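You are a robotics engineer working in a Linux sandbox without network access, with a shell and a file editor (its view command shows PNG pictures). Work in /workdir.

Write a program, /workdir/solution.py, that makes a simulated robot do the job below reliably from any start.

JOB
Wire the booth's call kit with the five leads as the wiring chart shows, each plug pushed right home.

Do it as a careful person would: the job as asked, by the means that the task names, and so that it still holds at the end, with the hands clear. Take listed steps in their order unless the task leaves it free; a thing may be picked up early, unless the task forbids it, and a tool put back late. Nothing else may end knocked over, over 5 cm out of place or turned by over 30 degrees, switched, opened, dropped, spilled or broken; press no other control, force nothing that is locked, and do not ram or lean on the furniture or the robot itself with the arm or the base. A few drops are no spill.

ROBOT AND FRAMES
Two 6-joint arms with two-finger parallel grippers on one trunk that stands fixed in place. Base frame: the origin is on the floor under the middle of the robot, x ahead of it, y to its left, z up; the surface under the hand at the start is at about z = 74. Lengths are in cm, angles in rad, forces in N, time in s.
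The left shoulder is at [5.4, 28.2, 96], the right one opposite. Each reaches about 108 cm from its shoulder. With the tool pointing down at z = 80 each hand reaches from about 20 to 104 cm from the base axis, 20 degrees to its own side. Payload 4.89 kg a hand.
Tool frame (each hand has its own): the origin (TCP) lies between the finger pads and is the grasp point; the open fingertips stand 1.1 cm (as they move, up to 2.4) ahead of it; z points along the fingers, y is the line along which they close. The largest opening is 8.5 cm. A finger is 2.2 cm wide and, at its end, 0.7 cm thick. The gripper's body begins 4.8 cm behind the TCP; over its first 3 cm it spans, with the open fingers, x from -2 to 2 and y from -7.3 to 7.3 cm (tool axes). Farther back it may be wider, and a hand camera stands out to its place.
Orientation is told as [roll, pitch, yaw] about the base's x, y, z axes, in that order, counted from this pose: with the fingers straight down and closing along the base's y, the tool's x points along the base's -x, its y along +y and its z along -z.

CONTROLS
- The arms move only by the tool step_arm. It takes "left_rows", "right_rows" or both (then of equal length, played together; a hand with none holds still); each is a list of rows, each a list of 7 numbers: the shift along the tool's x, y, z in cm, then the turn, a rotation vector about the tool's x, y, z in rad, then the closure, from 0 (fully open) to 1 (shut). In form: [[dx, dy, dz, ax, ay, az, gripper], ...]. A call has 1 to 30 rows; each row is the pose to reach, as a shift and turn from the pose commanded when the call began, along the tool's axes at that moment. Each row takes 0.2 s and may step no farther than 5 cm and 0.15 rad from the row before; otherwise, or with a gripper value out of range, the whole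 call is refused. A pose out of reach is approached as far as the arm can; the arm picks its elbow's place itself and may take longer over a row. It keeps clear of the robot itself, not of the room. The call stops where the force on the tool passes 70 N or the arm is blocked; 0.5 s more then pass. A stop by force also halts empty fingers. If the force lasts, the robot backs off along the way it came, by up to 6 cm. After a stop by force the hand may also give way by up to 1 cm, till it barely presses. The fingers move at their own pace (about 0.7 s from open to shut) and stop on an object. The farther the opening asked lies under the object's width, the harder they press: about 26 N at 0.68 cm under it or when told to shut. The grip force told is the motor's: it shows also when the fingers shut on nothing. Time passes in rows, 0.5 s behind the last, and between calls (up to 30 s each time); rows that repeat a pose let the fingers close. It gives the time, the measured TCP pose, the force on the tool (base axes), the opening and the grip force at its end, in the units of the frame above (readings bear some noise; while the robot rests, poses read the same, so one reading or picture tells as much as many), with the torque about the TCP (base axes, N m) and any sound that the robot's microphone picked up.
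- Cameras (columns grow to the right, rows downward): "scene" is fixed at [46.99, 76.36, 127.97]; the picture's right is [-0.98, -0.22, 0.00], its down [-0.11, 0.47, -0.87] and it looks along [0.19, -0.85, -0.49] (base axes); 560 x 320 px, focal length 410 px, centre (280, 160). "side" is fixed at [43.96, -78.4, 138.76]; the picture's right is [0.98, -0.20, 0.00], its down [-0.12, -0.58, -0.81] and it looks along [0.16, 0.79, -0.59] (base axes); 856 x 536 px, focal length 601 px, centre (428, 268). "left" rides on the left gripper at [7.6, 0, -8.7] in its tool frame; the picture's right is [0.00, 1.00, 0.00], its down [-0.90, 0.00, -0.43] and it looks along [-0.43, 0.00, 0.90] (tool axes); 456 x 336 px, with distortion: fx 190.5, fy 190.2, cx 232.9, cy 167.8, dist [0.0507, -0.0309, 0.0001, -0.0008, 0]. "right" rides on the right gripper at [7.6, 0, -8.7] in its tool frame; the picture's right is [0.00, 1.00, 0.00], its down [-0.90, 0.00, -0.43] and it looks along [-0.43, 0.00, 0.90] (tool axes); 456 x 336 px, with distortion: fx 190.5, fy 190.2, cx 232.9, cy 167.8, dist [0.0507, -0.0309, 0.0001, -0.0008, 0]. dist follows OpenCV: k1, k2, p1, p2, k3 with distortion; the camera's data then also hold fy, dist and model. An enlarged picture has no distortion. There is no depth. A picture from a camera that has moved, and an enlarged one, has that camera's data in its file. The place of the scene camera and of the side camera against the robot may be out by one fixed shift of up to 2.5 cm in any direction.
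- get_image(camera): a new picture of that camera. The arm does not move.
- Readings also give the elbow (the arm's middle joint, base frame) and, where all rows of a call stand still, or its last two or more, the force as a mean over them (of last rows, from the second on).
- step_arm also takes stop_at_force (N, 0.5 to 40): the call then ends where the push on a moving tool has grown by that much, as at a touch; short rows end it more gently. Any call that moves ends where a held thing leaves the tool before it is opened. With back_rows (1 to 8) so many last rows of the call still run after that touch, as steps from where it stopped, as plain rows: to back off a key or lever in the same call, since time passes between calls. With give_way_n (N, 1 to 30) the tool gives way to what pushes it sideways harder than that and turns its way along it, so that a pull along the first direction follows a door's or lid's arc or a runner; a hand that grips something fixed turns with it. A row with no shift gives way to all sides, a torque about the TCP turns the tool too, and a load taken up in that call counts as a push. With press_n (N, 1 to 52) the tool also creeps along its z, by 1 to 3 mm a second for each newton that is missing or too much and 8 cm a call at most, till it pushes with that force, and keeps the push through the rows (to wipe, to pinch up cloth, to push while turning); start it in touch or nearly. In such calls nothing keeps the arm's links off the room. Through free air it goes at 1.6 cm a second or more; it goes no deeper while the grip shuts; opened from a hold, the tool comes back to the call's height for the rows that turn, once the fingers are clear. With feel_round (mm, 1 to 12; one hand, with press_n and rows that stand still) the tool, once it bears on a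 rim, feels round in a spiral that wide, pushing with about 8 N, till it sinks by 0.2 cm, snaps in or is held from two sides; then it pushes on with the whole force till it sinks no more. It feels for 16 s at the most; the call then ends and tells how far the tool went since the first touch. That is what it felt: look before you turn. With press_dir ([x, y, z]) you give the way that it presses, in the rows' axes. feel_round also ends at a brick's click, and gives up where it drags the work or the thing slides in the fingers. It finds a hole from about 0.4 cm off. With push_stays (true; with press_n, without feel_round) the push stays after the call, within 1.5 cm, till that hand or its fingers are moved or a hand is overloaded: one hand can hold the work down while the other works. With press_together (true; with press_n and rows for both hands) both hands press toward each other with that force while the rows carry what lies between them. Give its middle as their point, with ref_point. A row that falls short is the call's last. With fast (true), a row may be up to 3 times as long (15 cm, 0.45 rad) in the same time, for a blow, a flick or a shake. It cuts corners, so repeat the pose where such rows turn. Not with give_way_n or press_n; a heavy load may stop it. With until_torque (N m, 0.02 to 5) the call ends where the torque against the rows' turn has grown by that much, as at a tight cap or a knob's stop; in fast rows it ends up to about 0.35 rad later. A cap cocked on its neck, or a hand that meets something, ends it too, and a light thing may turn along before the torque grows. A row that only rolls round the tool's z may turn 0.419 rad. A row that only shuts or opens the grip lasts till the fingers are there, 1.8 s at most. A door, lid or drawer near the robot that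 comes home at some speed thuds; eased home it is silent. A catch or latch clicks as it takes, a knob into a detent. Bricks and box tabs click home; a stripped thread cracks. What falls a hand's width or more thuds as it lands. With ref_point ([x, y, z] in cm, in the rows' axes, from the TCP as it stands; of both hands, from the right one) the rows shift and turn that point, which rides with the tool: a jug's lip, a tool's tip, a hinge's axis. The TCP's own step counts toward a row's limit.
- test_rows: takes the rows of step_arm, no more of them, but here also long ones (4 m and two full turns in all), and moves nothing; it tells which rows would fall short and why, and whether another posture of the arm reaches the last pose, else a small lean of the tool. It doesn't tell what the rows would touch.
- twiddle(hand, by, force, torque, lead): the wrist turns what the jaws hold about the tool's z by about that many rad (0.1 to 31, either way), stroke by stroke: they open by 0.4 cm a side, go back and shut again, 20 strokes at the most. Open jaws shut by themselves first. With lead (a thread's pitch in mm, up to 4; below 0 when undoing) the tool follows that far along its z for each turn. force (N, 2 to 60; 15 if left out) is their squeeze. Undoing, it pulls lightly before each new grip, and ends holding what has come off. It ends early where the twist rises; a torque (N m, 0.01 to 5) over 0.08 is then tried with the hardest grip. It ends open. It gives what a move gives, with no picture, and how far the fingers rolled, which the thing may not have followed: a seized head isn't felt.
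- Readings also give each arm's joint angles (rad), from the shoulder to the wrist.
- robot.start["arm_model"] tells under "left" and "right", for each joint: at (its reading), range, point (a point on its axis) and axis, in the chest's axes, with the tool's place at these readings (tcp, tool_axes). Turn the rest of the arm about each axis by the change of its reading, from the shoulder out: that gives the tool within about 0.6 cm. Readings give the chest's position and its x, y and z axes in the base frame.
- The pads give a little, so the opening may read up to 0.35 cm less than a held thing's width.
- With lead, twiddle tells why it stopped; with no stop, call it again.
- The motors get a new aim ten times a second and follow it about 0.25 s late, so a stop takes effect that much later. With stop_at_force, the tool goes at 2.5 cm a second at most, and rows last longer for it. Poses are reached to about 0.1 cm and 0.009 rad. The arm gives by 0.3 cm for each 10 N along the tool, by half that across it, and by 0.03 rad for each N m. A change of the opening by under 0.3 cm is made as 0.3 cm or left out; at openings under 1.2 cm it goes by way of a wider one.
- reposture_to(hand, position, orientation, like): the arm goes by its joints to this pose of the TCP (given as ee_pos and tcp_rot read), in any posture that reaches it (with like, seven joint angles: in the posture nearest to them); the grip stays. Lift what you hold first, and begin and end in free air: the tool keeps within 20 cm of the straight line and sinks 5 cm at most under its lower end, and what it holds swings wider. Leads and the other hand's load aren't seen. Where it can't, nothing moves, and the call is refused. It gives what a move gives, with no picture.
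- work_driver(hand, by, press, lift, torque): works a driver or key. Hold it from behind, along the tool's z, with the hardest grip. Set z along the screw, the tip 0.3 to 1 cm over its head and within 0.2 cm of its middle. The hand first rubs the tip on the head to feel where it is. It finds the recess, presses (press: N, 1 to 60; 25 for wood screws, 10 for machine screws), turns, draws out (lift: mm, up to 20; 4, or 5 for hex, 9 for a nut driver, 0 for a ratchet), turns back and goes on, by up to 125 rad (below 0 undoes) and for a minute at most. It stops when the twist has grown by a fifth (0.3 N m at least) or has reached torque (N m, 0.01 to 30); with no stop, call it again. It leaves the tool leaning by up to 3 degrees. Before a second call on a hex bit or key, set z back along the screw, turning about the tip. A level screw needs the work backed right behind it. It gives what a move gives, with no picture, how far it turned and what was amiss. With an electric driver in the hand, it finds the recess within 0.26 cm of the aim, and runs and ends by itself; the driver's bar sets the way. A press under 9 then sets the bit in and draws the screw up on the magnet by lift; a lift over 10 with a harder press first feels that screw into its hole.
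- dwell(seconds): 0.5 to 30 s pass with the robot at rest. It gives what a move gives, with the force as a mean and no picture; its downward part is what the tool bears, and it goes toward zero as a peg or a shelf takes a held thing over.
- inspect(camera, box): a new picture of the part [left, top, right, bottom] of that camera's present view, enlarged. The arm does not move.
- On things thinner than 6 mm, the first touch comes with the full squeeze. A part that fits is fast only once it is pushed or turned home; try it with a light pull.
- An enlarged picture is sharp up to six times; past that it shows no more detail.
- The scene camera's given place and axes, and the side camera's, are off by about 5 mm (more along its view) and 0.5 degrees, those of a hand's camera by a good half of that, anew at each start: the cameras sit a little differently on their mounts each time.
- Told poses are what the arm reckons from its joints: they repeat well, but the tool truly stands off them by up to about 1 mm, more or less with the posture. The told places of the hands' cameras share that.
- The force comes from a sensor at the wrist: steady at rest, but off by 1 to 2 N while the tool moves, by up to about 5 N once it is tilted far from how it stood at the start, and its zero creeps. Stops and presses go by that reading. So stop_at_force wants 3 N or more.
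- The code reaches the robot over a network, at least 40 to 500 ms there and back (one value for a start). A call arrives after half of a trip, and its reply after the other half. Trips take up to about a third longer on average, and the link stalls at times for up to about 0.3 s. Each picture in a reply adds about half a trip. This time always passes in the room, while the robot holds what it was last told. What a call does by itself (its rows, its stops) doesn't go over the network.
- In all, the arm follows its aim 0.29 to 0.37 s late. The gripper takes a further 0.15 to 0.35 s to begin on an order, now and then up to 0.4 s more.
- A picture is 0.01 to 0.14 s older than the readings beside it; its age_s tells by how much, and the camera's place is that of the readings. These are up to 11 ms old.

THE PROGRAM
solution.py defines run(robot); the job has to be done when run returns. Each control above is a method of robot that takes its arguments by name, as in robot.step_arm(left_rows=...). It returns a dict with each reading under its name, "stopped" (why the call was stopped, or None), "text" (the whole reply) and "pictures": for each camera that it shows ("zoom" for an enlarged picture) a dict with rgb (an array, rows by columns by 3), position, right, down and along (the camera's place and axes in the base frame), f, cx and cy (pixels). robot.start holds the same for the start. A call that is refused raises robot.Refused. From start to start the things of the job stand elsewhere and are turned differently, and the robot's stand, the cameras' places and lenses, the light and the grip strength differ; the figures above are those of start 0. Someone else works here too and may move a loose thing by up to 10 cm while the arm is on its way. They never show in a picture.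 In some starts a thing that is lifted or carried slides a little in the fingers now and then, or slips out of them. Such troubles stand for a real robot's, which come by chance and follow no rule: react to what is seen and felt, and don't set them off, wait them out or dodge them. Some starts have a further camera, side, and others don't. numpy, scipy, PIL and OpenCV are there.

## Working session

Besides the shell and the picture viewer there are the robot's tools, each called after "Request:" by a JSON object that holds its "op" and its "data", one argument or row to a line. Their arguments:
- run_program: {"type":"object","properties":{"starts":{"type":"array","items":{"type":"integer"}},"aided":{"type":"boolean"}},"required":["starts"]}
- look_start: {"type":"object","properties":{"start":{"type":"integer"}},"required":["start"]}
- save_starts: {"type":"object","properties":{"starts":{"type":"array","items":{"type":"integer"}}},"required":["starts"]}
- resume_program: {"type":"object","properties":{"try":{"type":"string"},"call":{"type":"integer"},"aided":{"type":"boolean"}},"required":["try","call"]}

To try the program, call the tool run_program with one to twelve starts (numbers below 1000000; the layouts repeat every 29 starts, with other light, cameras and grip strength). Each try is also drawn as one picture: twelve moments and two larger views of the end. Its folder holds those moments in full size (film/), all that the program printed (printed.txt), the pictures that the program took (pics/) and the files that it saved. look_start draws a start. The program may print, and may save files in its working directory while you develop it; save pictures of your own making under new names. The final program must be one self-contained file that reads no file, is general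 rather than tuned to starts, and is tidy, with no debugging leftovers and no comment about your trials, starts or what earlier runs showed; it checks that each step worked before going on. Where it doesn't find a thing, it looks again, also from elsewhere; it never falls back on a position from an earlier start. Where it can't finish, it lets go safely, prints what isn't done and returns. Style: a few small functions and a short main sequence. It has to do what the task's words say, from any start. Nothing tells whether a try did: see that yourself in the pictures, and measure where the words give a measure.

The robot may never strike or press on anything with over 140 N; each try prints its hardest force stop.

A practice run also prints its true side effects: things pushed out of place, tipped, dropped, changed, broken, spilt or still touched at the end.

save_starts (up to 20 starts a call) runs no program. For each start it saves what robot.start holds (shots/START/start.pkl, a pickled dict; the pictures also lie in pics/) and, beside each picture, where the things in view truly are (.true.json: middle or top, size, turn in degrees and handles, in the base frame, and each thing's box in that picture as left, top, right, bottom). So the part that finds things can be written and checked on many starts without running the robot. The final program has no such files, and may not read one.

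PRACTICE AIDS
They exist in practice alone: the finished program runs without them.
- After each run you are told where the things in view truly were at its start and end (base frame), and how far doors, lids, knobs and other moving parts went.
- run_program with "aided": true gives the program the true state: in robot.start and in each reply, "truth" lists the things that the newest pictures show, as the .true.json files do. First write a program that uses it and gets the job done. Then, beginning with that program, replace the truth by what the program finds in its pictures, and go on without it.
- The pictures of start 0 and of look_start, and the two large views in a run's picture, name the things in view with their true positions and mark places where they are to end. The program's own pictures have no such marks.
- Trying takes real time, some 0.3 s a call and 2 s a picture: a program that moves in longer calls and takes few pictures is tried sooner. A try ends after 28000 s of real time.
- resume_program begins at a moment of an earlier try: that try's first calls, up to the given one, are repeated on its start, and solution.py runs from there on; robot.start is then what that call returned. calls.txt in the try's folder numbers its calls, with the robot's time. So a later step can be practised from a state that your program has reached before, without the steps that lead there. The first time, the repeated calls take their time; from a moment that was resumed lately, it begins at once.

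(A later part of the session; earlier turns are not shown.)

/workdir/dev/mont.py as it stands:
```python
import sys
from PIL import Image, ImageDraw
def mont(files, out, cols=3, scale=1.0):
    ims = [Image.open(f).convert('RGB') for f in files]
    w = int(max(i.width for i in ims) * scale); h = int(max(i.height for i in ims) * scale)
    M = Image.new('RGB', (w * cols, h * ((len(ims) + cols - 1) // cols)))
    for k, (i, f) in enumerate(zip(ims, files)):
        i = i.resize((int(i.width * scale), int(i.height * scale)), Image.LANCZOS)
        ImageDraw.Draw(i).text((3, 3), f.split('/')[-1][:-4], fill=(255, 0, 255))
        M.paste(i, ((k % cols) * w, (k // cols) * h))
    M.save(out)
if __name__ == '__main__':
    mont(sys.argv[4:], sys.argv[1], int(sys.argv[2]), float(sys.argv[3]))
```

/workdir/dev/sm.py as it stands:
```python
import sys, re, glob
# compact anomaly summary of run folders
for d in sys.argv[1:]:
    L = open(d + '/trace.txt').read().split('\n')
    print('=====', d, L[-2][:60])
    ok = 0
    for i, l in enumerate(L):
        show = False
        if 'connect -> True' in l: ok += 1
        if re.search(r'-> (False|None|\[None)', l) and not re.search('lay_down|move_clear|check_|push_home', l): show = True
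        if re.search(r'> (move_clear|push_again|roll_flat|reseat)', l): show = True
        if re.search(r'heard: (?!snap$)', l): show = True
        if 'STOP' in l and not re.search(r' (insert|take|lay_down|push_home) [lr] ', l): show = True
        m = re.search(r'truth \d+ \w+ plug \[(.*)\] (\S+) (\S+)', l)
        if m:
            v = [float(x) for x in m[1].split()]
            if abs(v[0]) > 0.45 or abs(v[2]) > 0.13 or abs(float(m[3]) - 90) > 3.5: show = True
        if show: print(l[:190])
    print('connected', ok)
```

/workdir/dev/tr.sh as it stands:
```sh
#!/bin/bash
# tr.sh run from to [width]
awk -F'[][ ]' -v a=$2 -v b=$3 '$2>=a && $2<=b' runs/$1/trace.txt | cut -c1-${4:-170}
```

View /workdir/v/m.png

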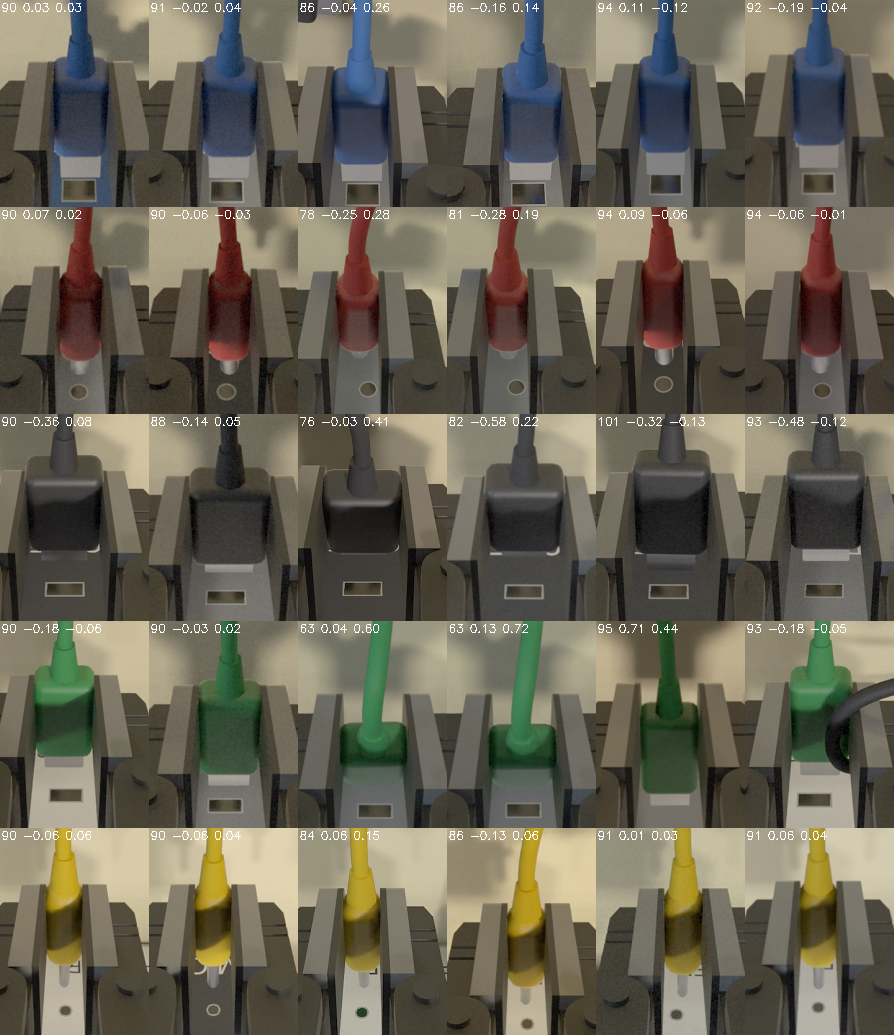

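```bash
cd /workdir; python dev/sm.py $(ls -d runs/015_* | grep -v -E "start109|start105") | grep -v -E "plug_in_socket|connect -> False" | cut -c1-125; python dev/mont.py v/m.png 3 0.7 $(ls runs/015_start110/*plug_in_socket.png | tail -6 | head -3) $(ls runs/015_start110/*overview.png | tail -2) $(ls runs/015_start109/*overview.png | tail -1)
```

```text
===== runs/015_start100 [383 636s] real time 910
[143 215s] > move_clear left blue(64.76,28.49,5;0.98) #42 [64.45 32.22 74.26]  0
[322 529s] > move_clear left green(63.09,-0.43,50;0.91) #75 [61.45  4.61 74.26]  0
connected 10
===== runs/015_start101 [405 644s] real time 1013
[251 388s] > move_clear right green(60.38,-3.64,4;0.99) #64 [54.53 -8.83 74.29]  0
[299 471s] > move_clear left blue(52.72,-9.21,-27;0.79) #72 [51.53 -1.21 74.29]  0
[346 552s] > move_clear left blue(51.60,-1.66,10;0.98) #80 [48.53  2.82 74.29]  1
connected 10
===== runs/015_start103 [367 528s] real time 816
[307 441s] > move_clear left red(65.44,15.73,-28;0.92) #73 [63.52 22.15 74.3 ]  0
connected 10
===== runs/015_start110 [591 873s] real time 1347
[63 67s] > move_clear left black(78.80,10.89,-33;0.91) #27 [69.49 11.54 74.29]  0
[322 474s] > move_clear right yellow(71.69,-13.48,-48;0.96) #75 [ 66.49 -15.1   74.29]  0
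[328 484s]       move_clear r [68.15, -9.62, 76.7] [-0.002, -0.007, -0.792] F [2.0, -0.6, -0.3] w 0.32 27.9 STOP
[337 494s] > move_clear right yellow(71.79,-12.38,-44;0.96) #78 [ 66.49 -14.1   74.29]  1
[343 504s]       move_clear r [69.89, -10.6, 77.0] [0.002, 0.0, -0.763] F [3.0, -0.1, 0.4] w 0.56 26.1 STOP
[352 514s] > move_clear right yellow(72.51,-13.17,-46;0.96) #81 [ 67.49 -15.1   74.29]  2
[358 524s]       move_clear r [69.02, -9.48, 76.79] [0.0, -0.001, -0.763] F [2.0, 0.0, 0.6] w 0.36 28.1 STOP
[367 533s] > move_clear right yellow(72.39,-12.82,-46;0.96) #84 [ 67.49 -15.1   74.29]  3
[373 544s]       move_clear r [68.0, -8.31, 76.86] [0.003, -0.007, -0.729] F [2.0, -1.4, 0.3] w 0.44 27.8 STOP
[382 553s] > move_clear right yellow(72.32,-12.28,-46;0.96) #87 [ 67.49 -14.1   74.29]  4
[388 566s]       move_clear r [64.08, -3.63, 77.97] [-0.004, 0.007, -0.799] F [0.2, -0.8, -1.2] w 0.32 27.7  heard: pop
[395 582s]       look_down l [79.13, 54.95, 95.37] [-0.003, -0.002, -0.004] F [-0.5, 0.4, 0.5] w 4.0 0.3  heard: thud
[430 620s]    truth 101 yellow plug [-0.13  0.02  0.06] 0.0 86 [79.8, 81.3]
[459 659s] > move_clear right green(63.12,-14.47,168;0.97) #105 [ 67.49 -11.09  74.29]  0
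[477 689s] > move_clear right green(66.95,-9.86,130;0.76) #108 [ 63.49 -13.16  74.29]  1
[495 721s] > move_clear right green(61.96,-14.14,160;0.73) #111 [ 63.49 -10.19  74.29]  2
[501 735s]       move_clear r [78.85, -12.98, 77.98] [0.0, 0.0, 0.243] F [-1.4, -0.5, -0.7] w 0.28 27.8 STOP
[513 753s] > move_clear right green(72.26,-9.62,180;0.66) #114 [65.49 -9.63 74.29]  3
[531 786s] > move_clear right green(72.52,-12.63,27;0.89) #117 [67.49 -9.01 74.29]  4
connected 11
===== runs/015_start113 [488 823s] real time 1096
[64 86s] > move_clear right black(80.01,-1.51,12;0.88) #28 [69.52  0.85 74.3 ]  0
[272 470s]    truth 67 black plug [-0.58  0.01  0.22] 0.0 82 [79.8, 81.6]
[321 554s] > move_clear left green(63.87,6.35,7;0.94) #76 [60.52  9.99 74.3 ]  0
[390 670s] > move_clear right green(80.78,-17.42,-18;0.85) #94 [ 69.52 -18.49  74.3 ]  0
[396 682s]       move_clear r [75.31, -15.71, 76.53] [-0.004, -0.004, -0.268] F [0.1, 1.3, 1.4] w 0.31 29.5 STOP heard: pop, 
[428 723s] > move_clear right green(79.29,-17.87,-24;0.98) #107 [ 69.52 -18.63  74.3 ]  1
connected 11
===== runs/015_start115 [386 557s] real time 940
[302 426s] > move_clear right green(51.46,-9.30,23;0.90) #73 [51.47 -4.44 74.31]  0
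[321 461s] > move_clear right green(49.72,-2.45,47;0.98) #76 [53.47 -6.65 74.31]  1
connected 10
===== runs/015_start121 [411 656s] real time 986
[148 218s] > move_clear right black(66.97,-6.99,16;0.74) #44 [ 54.43 -14.79  74.35]  0
[201 317s]    truth 53 black plug [-0.03 -0.02  0.41] 0.0 76 [79.6, 81.9]
connected 10
===== runs/015_start124 [422 655s] real time 1018
[195 277s] > move_clear right yellow(59.71,-21.58,17;0.96) #53 [ 57.54 -26.44  74.31]  0
[243 358s] > move_clear left red(58.28,20.67,-22;0.91) #61 [55.54 28.78 74.31]  0
[288 439s] > move_clear left blue(67.53,7.57,-41;0.98) #69 [63.54  3.55 74.31]  0
[360 562s] > move_clear left green(63.49,-4.97,25;0.93) #82 [61.54 -0.41 74.31]  0
connected 10
===== runs/015_start92 [386 670s] real time 948
[145 230s] > move_clear right black(67.23,-7.18,15;0.74) #43 [ 54.38 -14.97  74.31]  0
[274 474s] > move_clear right yellow(51.50,-11.09,12;0.97) #66 [ 48.38 -22.05  74.31]  0
[300 530s]    truth 70 black plug [-0.11  0.03  0.14] 0.0 87 [79.8, 81.3]
connected 10
===== runs/015_start97 [406 680s] real time 961
[306 494s] > move_clear left green(51.50,-1.35,27;0.90) #72 [51.52  4.47 74.3 ]  0
[325 535s] > move_clear left green(50.09,7.17,48;0.99) #75 [53.52  2.95 74.3 ]  1
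[344 576s] > move_clear left green(49.88,-0.66,26;0.94) #78 [51.52  5.47 74.3 ]  2
connected 10
```

View /workdir/v/m.png

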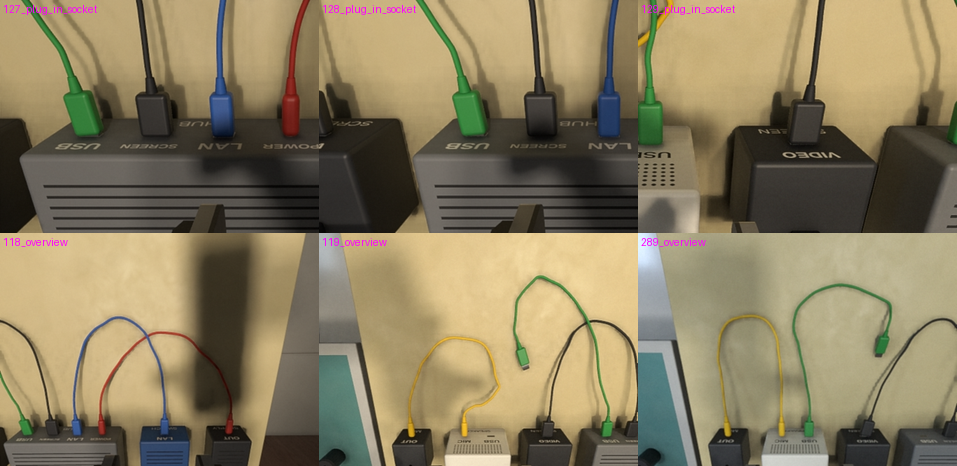

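```bash
cd /workdir; dev/tr.sh 015_start113 352 392 130 | grep -v -E "  (insert|push_home) [lr]" ; python dev/mont.py v/m.png 3 0.7 runs/015_start110/{074_overview,075_close_look,087_close_look}.png runs/015_start113/{$(cd runs/015_start113; ls 08[3-9]_close_look.png | head -1 | sed 's/.png//'),093_overview,094_close_look}.png 2>&1 | tail -1
```

```text
[356 627s] push_home left [79.3   3.56 80.17] [81.52  3.74 78.  ] -> True
[356 627s] insert left [79.3   3.56 80.17] [81.52  3.74 78.  ] 0.900 -> True
[356 627s] connect -> True
[362 635s] plug_in_socket left HUB: USB -> green(80.02,3.72,-1;0.95)
[364 638s] plug_in_socket left SUPPLY: OUT -> red(80.05,41.14,0;0.96)
[366 640s] plug_in_socket left SWITCH: LAN -> blue(80.04,29.06,0;0.87)
[368 642s] plug_in_socket left HUB: POWER -> red(80.07,17.54,-2;0.96)
[370 644s] plug_in_socket left HUB: LAN -> blue(80.03,12.88,-2;0.93)
[372 646s] plug_in_socket left HUB: SCREEN -> black(80.15,8.29,-1;0.82)
[375 649s] plug_in_socket left HUB: USB -> green(80.06,3.72,-1;0.94)
[378 654s] plug_in_socket right SCREEN: VIDEO -> black(80.12,-7.40,0;0.87)
[380 657s] plug_in_socket right SPEAKER: USB -> None
[382 659s] plug_in_socket right SPEAKER: MIC -> yellow(80.03,-23.03,1;0.96)
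[384 661s] plug_in_socket right MIC: OUT -> yellow(80.03,-33.04,0;0.95)
[388 667s] overview -> [green(81.21,-17.23,-18;0.68)]
[388 667s] choose -> [green(81.21,-17.23,-18;0.68) SPEAKER: USB False]
[390 670s] close_look right green(81.21,-17.23,-18;0.68)  -> [green(80.78,-17.42,-18;0.85) #94]
[390 670s] hindrance #94 G(80.5,-17.3,-18,l0.2,w1.7) green(80.78,-17.42,-18;0.85) right  -> 2.495
[390 670s] > move_clear right green(80.78,-17.42,-18;0.85) #94 [ 69.52 -18.49  74.3 ]  0
FileNotFoundError: [Errno 2] No such file or directory: 'runs/015_start113/.png'ls: cannot access '08[3-9]_close_look.png': No such file or directory
```

```bash
cd /workdir; wc -l dev/main.py dev/wrap.py; sed -n 1,420p dev/main.py
```

```text
  802 dev/main.py
   74 dev/wrap.py
  876 total
"""Wire the booth's call kit: five leads, ten plugs, each pushed home until it snaps.

The hand cameras find the sockets and the loose plugs. Lengths are in cm, in the base frame.
"""
from collections import Counter, namedtuple

import cv2
import numpy as np
from scipy.optimize import least_squares
from scipy.spatial.transform import Rotation

Lead = namedtuple('Lead', 'width height nose mouth')
Plug = namedtuple('Plug', 'colour centre yaw score')
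Grasp = namedtuple('Grasp', 'point yaw lean width')
# Shared by the hands: the sounds heard, and the grasps tried since a plug last went in.
Notes = namedtuple('Notes', 'sounds grasps')

# Each lead's plug (the body's width and height, the nose's length) and its sockets' mouth.
LEADS = {
    'blue': Lead(1.5, 1.3, 1.3, (1.3, 0.9)),
    'red': Lead(1.2, 1.2, 1.0, (0.65, 0.65)),
    'black': Lead(2.1, 1.2, 0.9, (1.5, 0.56)),
    'green': Lead(1.7, 1.1, 0.9, (1.31, 0.56)),
    'yellow': Lead(1.1, 1.1, 1.4, (0.45, 0.45)),
}
# The wiring chart, from left to right along the kit, with each socket's distance from the switch.
CHART = [
    ('SUPPLY: OUT', 'red', 12.0), ('SWITCH: LAN', 'blue', 0.0),
    ('HUB: POWER', 'red', -11.6), ('HUB: LAN', 'blue', -16.2),
    ('HUB: SCREEN', 'black', -20.8), ('HUB: USB', 'green', -25.4),
    ('SCREEN: VIDEO', 'black', -36.5), ('SPEAKER: USB', 'green', -47.0),
    ('SPEAKER: MIC', 'yellow', -52.0), ('MIC: OUT', 'yellow', -62.0),
]
TABLE = 74.0          # rough height of the table
SOCKET_RISE = 4.0     # the sockets' height over the table
BODY = 3.0            # length of a plug's body
CABLE = 0.4           # thickness of a cable
BITE = 0.3            # the pads take a plug this far behind its body's middle
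LEAN = 0.2            # the fingers lean forward, which keeps the gripper off the devices
FINGERTIP = 2.4       # how far the nearly shut fingertips stand ahead of the TCP
HALF_PAD = 1.1
SLACK = 26.0          # a lead held this far from the kit doesn't yet pull on its other plug
ROUNDS = 60
# Ever finer grids for fitting a plug: (span, step) along it, across it and in yaw.
SEARCH_GRIDS = (((1.2, 0.3), (0.6, 0.3), (np.pi, 0.17)), ((0.5, 0.1), (0.3, 0.1), (0.2, 0.04)),
                ((0.3, 0.05), (0.15, 0.05), (0.08, 0.02)))
X, Y, Z = np.eye(3)
DOWN = np.diag([-1.0, 1.0, -1.0])
# Corners of the nearly shut gripper and of its camera, in the tool frame.
HULL = np.array([(x, side * y, z) for side in (1, -1) for x, y, z in (
    (-1.4, 3.6, -2), (1.4, 3.6, -2), (-2, 3, -4.8), (-1, 5.5, -4.8), (1, 5.5, -4.8),
    (-1, 6.5, -6.6), (1, 6.5, -6.6), (-3.8, 2, -8), (-7, 2, -12), (10, 2, -8))])


class GiveUp(Exception):
    """The job cannot be carried on."""


# ---------------------------------------------------------------- geometry

def attitude(yaw=0.0, lean=0.0):
    """Tool axes with the fingers down, leaning forward by `lean`, facing `yaw`."""
    return Rotation.from_euler('yz', [-lean, yaw]).as_matrix() @ DOWN


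def heading(yaw):
    return np.stack([np.cos(yaw), np.sin(yaw), np.zeros_like(yaw)], -1)


def wrap(angle):
    return (angle + np.pi) % (2 * np.pi) - np.pi


def ramp(value, low, high):
    return np.clip((value - low) / (high - low), 0, 1)


def steps(low, high, step):
    return np.linspace(low, high, max(1, round((high - low) / step)) + 1)


def patch(along, across, step=0.15):
    """Points (along, across) that fill a rectangle."""
    return np.stack(np.meshgrid(steps(*along, step), steps(*across, step)), -1).reshape(-1, 2)


def flanks(along, across, step=0.15):
    """A rectangle of points together with its mirror image on the other side of the axis."""
    points = patch(along, across, step)
    return np.vstack([points, points * (1, -1)])


def lay(points, centre, yaw):
    """Level points (along, across) placed at one or many centres and yaws."""
    ahead, left = heading(yaw)[..., None, :], heading(yaw + np.pi / 2)[..., None, :]
    return centre[..., None, :] + points[:, :1] * ahead + points[:, 1:] * left


def sheet(origin, down, right, rows, columns):
    """A grid of points: `rows` along the direction `down`, `columns` along `right`."""
    return origin + rows[:, None, None] * down + columns[None, :, None] * right


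# ---------------------------------------------------------------- pictures

class View:
    """A hand camera's picture with its pose; `mount` corrects how the camera sits on the hand."""

    def __init__(self, picture, mount):
        self.picture = picture
        self.position, self.axes = self.pose(mount)
        self.light = np.log(cv2.GaussianBlur(picture['rgb'].astype(np.float32), (0, 0), 0.6) + 6)
        self.maps = {}

    def pose(self, mount):
        axes = np.column_stack([self.picture[name] for name in ('right', 'down', 'along')])
        return (self.picture['position'] + axes @ mount[:3],
                axes @ Rotation.from_rotvec(mount[3:]).as_matrix())

    def project(self, points, mount=None):
        position, axes = (self.position, self.axes) if mount is None else self.pose(mount)
        local = (points - position) @ axes
        return local[..., :2] / local[..., 2:] * self.picture['f'] + (self.picture['cx'], self.picture['cy'])

    def behind(self, point, level):
        """The place at this level that the point hides from the camera."""
        ray = point - self.position
        return point + ray * (level - point[2]) / ray[2]

    def sample(self, image, points, outside=0.0):
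        """The image's values where these points in space appear."""
        pixels = self.project(points).astype(np.float32)
        grid = pixels.reshape(-1, pixels.shape[-2], 2)
        values = cv2.remap(image.astype(np.float32, copy=False), grid, None, cv2.INTER_LINEAR, borderValue=outside)
        return values.reshape(pixels.shape[:-1])

    def tints(self):
        """Redness and blueness, which shadows leave nearly unchanged."""
        return self.light[..., 0] - self.light[..., 1], self.light[..., 2] - self.light[..., 1]

    def darkness(self, width):
        """How much darker than their surroundings things up to this many pixels wide are."""
        size = int(width) | 1
        return cv2.morphologyEx(self.light.mean(2), cv2.MORPH_BLACKHAT, np.ones((size, size)))

    def classify(self, table_tint, distance):
        """Make maps of how much each pixel looks like each lead, and like anything but the table."""
        red, blue = (tint - zero for tint, zero in zip(self.tints(), table_tint))
        dark, line = (self.darkness(width * self.picture['f'] / distance) for width in (3.5, 1.0))
        strength = {'red': red / 0.8, 'green': -red / 0.7 * ramp(-blue, -0.15, 0.0),
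                    'blue': (blue - red - 0.2) / 0.8, 'yellow': -blue / 0.8 * ramp(red, -0.2, -0.05)}
        maps = {name: ramp(value, 0.4, 0.7) for name, value in strength.items()}
        coloured = ramp(np.max(list(strength.values()), axis=0), 0.28, 0.52)
        black = np.maximum(ramp(blue, 0.08, 0.17) * ramp(dark, 0.1, 0.25), ramp(line, 0.45, 0.7))
        maps['black'] = black * (1 - coloured)
        maps['busy'] = np.maximum.reduce([coloured, maps['black'], ramp(blue, 0.15, 0.25)])
        maps['surely black'] = maps['black'] * (1 - cv2.dilate(coloured, np.ones((7, 7))))
        self.maps = maps
        return self

    def share(self, name, points):
        return self.sample(self.maps[name], points, outside=float(name == 'busy'))


# ---------------------------------------------------------------- the hands

class Hand:
    """One arm, moved to poses in the base frame, with its camera."""

    def __init__(self, robot, side, notes):
        self.robot, self.side, self.notes = robot, side, notes
        self.sign = 1 if side == 'left' else -1
        self.opening = 8.5
        self.mount = np.zeros(6)
        self.table_tint = None
        self.top_view = None
        self.face, self.table = None, TABLE
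        self.read(robot.start)
        self.aim, self.aim_axes = self.position, self.axes
        self.lens = robot.start['pictures'][side]
        self.lens_position = self.axes.T @ (self.lens['position'] - self.position)
        self.lens_axes = self.axes.T @ np.column_stack([self.lens[name] for name in ('right', 'down', 'along')])

    def read(self, reply):
        self.position = np.array(reply[f'{self.side}_ee_pos'], float)
        self.axes = Rotation.from_euler('xyz', reply[f'{self.side}_tcp_rot']).as_matrix() @ DOWN
        self.force = np.array(reply[f'{self.side}_ft_force'], float)
        self.width = reply[f'{self.side}_grip_width']
        self.stopped = reply['stopped']
        self.listen(reply)

    def listen(self, reply):
        for line in reply['text'].splitlines():
            if line.startswith('heard'):
                self.notes.sounds.update(sound for sound in ('snap', 'pop') if sound in line)

    @property
    def holding(self):
        return self.opening == 0 and self.width > 0.15

    def go(self, position=None, axes=None, opening=None, step=4.5, guard=None):
        """Move straight to a pose, stopping at a force of `guard`; tell whether it was reached."""
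        position = self.aim if position is None else np.asarray(position, float)
        axes = self.aim_axes if axes is None else axes
        self.opening = self.opening if opening is None else opening
        shift = self.aim_axes.T @ (position - self.aim)
        turn = Rotation.from_matrix(self.aim_axes.T @ axes).as_rotvec()
        count = int(np.clip(np.ceil(max(np.linalg.norm(shift) / step, np.linalg.norm(turn) / 0.13)), 1, 30))
        closure = 1 - self.opening / 8.5
        rows = [[*map(float, shift * k / count), *map(float, turn * k / count), closure] for k in range(1, count + 1)]
        options = {'stop_at_force': guard} if guard else {}
        self.read(self.robot.step_arm(**{f'{self.side}_rows': rows}, **options))
        self.aim, self.aim_axes = (self.position, self.axes) if self.stopped else (position, axes)
        return not self.stopped and np.linalg.norm(self.position - position) < 0.5

    def fly(self, position, axes=None, **options):
        """A move through free air, after which the commanded pose is trimmed toward the measured one."""
        arrived = self.go(position, axes, **options)
        trim = 0.3 if arrived else 1.0
        error = Rotation.from_matrix(self.axes @ self.aim_axes.T).as_rotvec()
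        self.aim = self.aim + trim * (self.position - self.aim)
        self.aim_axes = Rotation.from_rotvec(trim * error).as_matrix() @ self.aim_axes
        return arrived

    def spare_reach(self, position, axes):
        wrist = position - 24.2 * axes[:, 2]
        return 91.0 - np.linalg.norm(wrist - (6.0, 42.0 * self.sign, 96.0))

    def photo(self, target, zoom):
        """An enlarged picture, centred as nearly as may be on a point."""
        local = self.lens_axes.T @ (self.axes.T @ (target - self.position) - self.lens_position)
        size = np.array(self.lens['rgb'].shape[1::-1])
        half = size / (2 * zoom)
        middle = np.clip(local[:2] / local[2] * self.lens['f'] + (self.lens['cx'], self.lens['cy']), half, size - half)
        reply = self.robot.inspect(camera=self.side, box=[round(v) for v in (*(middle - half), *(middle + half))])
        self.listen(reply)
        view = View(reply['pictures']['zoom'], self.mount)
        return view.classify(self.table_tint, np.linalg.norm(local)) if self.table_tint else view

    def look_down(self, x, y, height, target, zoom):
        """Bring the camera over (x, y), or as far forward as the kit and the arm's reach allow, and take a picture."""
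        position = np.array([x, y, self.table + height]) - DOWN @ self.lens_position
        position[0] = min(position[0], self.face - 2.5)
        while self.spare_reach(position, DOWN) < 1 and position[0] > 40:
            position[0] -= 1
        self.fly(position, DOWN)
        return self.photo(target, zoom)


def make_room(hand, other, *ys):
    """Take the other hand out of the way of work at these y."""
    edge = min(hand.sign * y for y in ys) - 26
    if hand.sign * other.position[1] > edge:
        other.fly([min(other.position[0], 60), hand.sign * edge, max(other.position[2], TABLE + 25)], DOWN)


# ---------------------------------------------------------------- the sockets

class Socket:
    def __init__(self, name, colour, offset):
        self.name, self.colour, self.offset = name, colour, offset
        self.place = {}       # the middle of its mouth, as each hand has measured it
        self.done = False     # its plug has snapped in and is still there

    @property
    def middle(self):
        return np.mean(list(self.place.values()), axis=0)

    @property
    def y(self):
        return self.middle[1]


def find_switch(view):
    """The middle of the blue switch's front at the sockets' height, or None."""
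    xs, ys = steps(45, 105, 0.2), steps(-20, 65, 0.2)
    points = sheet(TABLE * Z, X, Y, xs, ys)
    red, blue = view.tints()
    blueness = view.sample(blue - red, points)
    lit = view.sample(view.light.mean(2), points) > np.median(view.light)
    blueness = ramp(blueness - np.median(blueness[lit]), 0.4, 0.7)
    foot = np.zeros((40, 62), np.float32)
    foot[20:, 10:52], foot[:20, 10:52] = 1, -1
    foot[20:26, :10] = foot[20:26, 52:] = -2
    score = cv2.filter2D(blueness, -1, foot / (20 * 42))
    row, column = np.unravel_index(score.argmax(), score.shape)
    return np.array([xs[row] - 0.8, ys[column], TABLE + SOCKET_RISE]) if score.max() > 0.5 else None


def find_kit(left, right):
    """Look for the switch from one place after another."""
    for x, y in ((48, 24), (52, 10), (44, 38), (58, 24), (50, -5)):
        make_room(left, right, y)
        left.fly([x, y, TABLE + 25], attitude(0, 0.4))
        switch = find_switch(left.photo(left.position, 1))
        if switch is not None:
            return switch
    raise GiveUp('the kit was not found')


def find_mouth(view, guess, mouth, reach):
    """The pixel of the bright-rimmed mouth that lies within `reach` of the guess, or None."""
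    pitch, (width, height) = 0.02, mouth
    span = steps(-reach - 0.9, reach + 0.9, pitch)
    front = view.sample(view.light.mean(2), sheet(guess, Z, Y, span, span))
    v, u = np.mgrid[-45:46, -45:46] * pitch
    edge = np.hypot(u, v) - width / 2 if width == height else np.maximum(abs(u) - width / 2, abs(v) - height / 2)
    rim, hole = np.exp(-((edge - 0.03) / 0.025) ** 2), np.exp(-((edge + 0.06) / 0.04) ** 2)
    u, v = u / width, v / height
    score = 1.0
    for side in (u >= abs(v), -u >= abs(v), v >= abs(u), -v >= abs(u)):
        kernel = rim * side / rim[side].sum() - hole * side / hole[side].sum()
        score = score * np.clip(cv2.filter2D(front, -1, kernel)[45:-45, 45:-45], 0, None) ** 0.25
    if score.max() < 0.25:
        return None
    rows, columns = np.indices(score.shape)
    row, column = np.unravel_index(score.argmax(), score.shape)
    weight = np.clip(score - 0.8 * score.max(), 0, None) * (np.hypot(rows - row, columns - column) < 8)
    up, left = (np.average(span[45:-45][index], weights=weight) for index in (rows, columns))
    return view.project(guess + up * Z + left * Y)


def adjust(sightings, sockets, switch):
    """The camera's mounting and the sockets' places that best explain all sightings."""
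    def places(values):
        return {s: switch + values[6:9] + (s.offset + slack) * Y for s, slack in zip(sockets, values[9:])}

    def misfit(values):
        place = places(values)
        errors = [(view.project(place[s], values[:6]) - pixel) / 2.0 for s, view, pixel in sightings]
        return np.concatenate([*errors, values / spread])

    spread = np.array([0.3] * 3 + [0.006] * 3 + [1.0, 1.0, 0.1] + [0.15] * len(sockets))
    fit = least_squares(misfit, np.zeros(len(spread)), x_scale=spread, loss='soft_l1', f_scale=2)
    return fit.x[:6], places(fit.x)


def survey(hand, other, sockets, switch):
    """Calibrate the hand's camera on one socket, then measure every socket on the hand's side."""
    mine = [s for s in sockets if hand.sign * (switch[1] + s.offset) > -12][::hand.sign]
    key = next(s for s in mine[2:] if s.colour in ('blue', 'green'))
    places = {s: switch + s.offset * Y for s in mine}
    make_room(hand, other, places[mine[-1]][1])
    hand.fly(places[key] + (-14, 0, 16), attitude(0, 0.4))
    sightings = []

    def sight(socket, yaw, lean, back, up):
        nonlocal places
        hand.fly(places[socket] - back * heading(yaw) + up * Z, attitude(yaw, lean))
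        view = hand.photo(places[socket], 6)
        pixel = find_mouth(view, places[socket], LEADS[socket.colour].mouth, 1.5 if len(sightings) < 3 else 1.0)
        if pixel is not None:
            sightings.append((socket, view, pixel))
            hand.mount, places = adjust(sightings, mine, switch)
        return pixel is not None

    stances = ((0, 0.7, 9, 5), (0.6, 0.5, 9, 5), (-0.6, 0.5, 9, 5), (0, 0.3, 14, 10), (0, 0.05, 6, 6))
    if sum(sight(key, *stance) for stance in stances) < 4:
        raise GiveUp(f'the socket {key.name} was not found')
    for socket in mine[::-1]:
        if not any(sight(socket, *stance) for stance in ((0, 0.25, 6, 4), *stances)):
            raise GiveUp(f'the socket {socket.name} was not found')
    for socket in mine:
        socket.place[hand.side] = places[socket]
    hand.face, hand.table = places[key][0], places[key][2] - SOCKET_RISE
    hand.fly(hand.position + (-6, 0, 16))


def learn_table_tint(hand, y):
    """Take the table's own tint, against which the leads' colours are judged."""
    middle = np.array([hand.face - 15, y, hand.table])
    view = hand.look_down(hand.face - 20, y, 45, middle, 2)
    points = lay(patch((-12, 12), (-15, 15), 0.5), middle, np.array(0.0))
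    hand.table_tint = [float(np.median(view.sample(tint, points))) for tint in view.tints()]


# ---------------------------------------------------------------- finding plugs

def plug_scores(view, colour, centres, yaws, face):
    """How well a plug with its cable fits the picture at each centre and yaw; past `face` it may be hidden."""
    def cover(points, hidden=0.0):
        points = lay(points, centres, yaws)
        return np.where(points[..., 0] < face, view.share(colour, points), hidden).mean(-1)

    half, end = LEADS[colour].width / 2, BODY / 2
    cable = cover(patch((-end - 2.0, -end - 0.2), (-0.08, 0.08), 0.2))
    beside = cover(flanks((-end, end), (half + 0.1, half + 0.5), 0.2))
    behind = cover(flanks((-end - 1.0, -end - 0.1), (0.5, half + 0.3), 0.2))
    ahead = cover(patch((end + 0.1, end + 2.2), (-half, half), 0.2))
    body = cover(patch((0.1 - end, end - 0.1), (0.1 - half, half - 0.1), 0.2), 0.65 * (cable - behind)[:, None])
    return (body + 0.3 * cable - 0.6 * beside - 0.2 * behind - 0.2 * ahead) / 1.3


def fit_plug(view, colour, centre, face, grids=SEARCH_GRIDS):
    """The plug that fits best near a point, found on ever finer grids."""
    yaw = 0.0
    for grid in grids:
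        shifts, slides, yaws = (axis.ravel() for axis in np.meshgrid(*(steps(-span, span, step) for span, step in grid)))
        yaws = yaws + yaw
        centres = centre + shifts[:, None] * heading(yaws) + slides[:, None] * heading(yaws + np.pi / 2)
        scores = plug_scores(view, colour, centres, yaws, face)
        weight = ramp(scores, scores.max() - 0.015, scores.max()) * (abs(yaws - yaws[scores.argmax()]) < 0.3)
        centre, yaw = np.average(centres, 0, weight), np.average(yaws, 0, weight)
    return Plug(colour, centre, wrap(yaw), scores.max())


def find_plugs(view, colour, hand, sockets, xs, ys):
    """All loose plugs of a colour that lie on this part of the table, the likeliest first."""
    lead, face = LEADS[colour], hand.face - 0.5
    level = hand.table + lead.height / 2
    points = sheet(level * Z, X, Y, steps(xs[0], min(xs[1], face), 0.15), steps(*ys, 0.15))
    blob = cv2.GaussianBlur(view.share(colour, points), (0, 0), lead.width * 2.5)
    blob[points[..., 0] > face - 0.3] *= 2
    plugged = [view.behind(s.middle - BODY / 2 * X, level) for s in sockets if s.colour == colour and s.done]
    plugs = []
    while blob.max() > 0.45 and len(plugs) < 8:
        peak = points[np.unravel_index(blob.argmax(), blob.shape)]
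        plugs.append(fit_plug(view, colour, peak, face))
        for centre in (peak, plugs[-1].centre):
            blob[np.linalg.norm(points - centre, axis=-1) < 1.8] = 0
```

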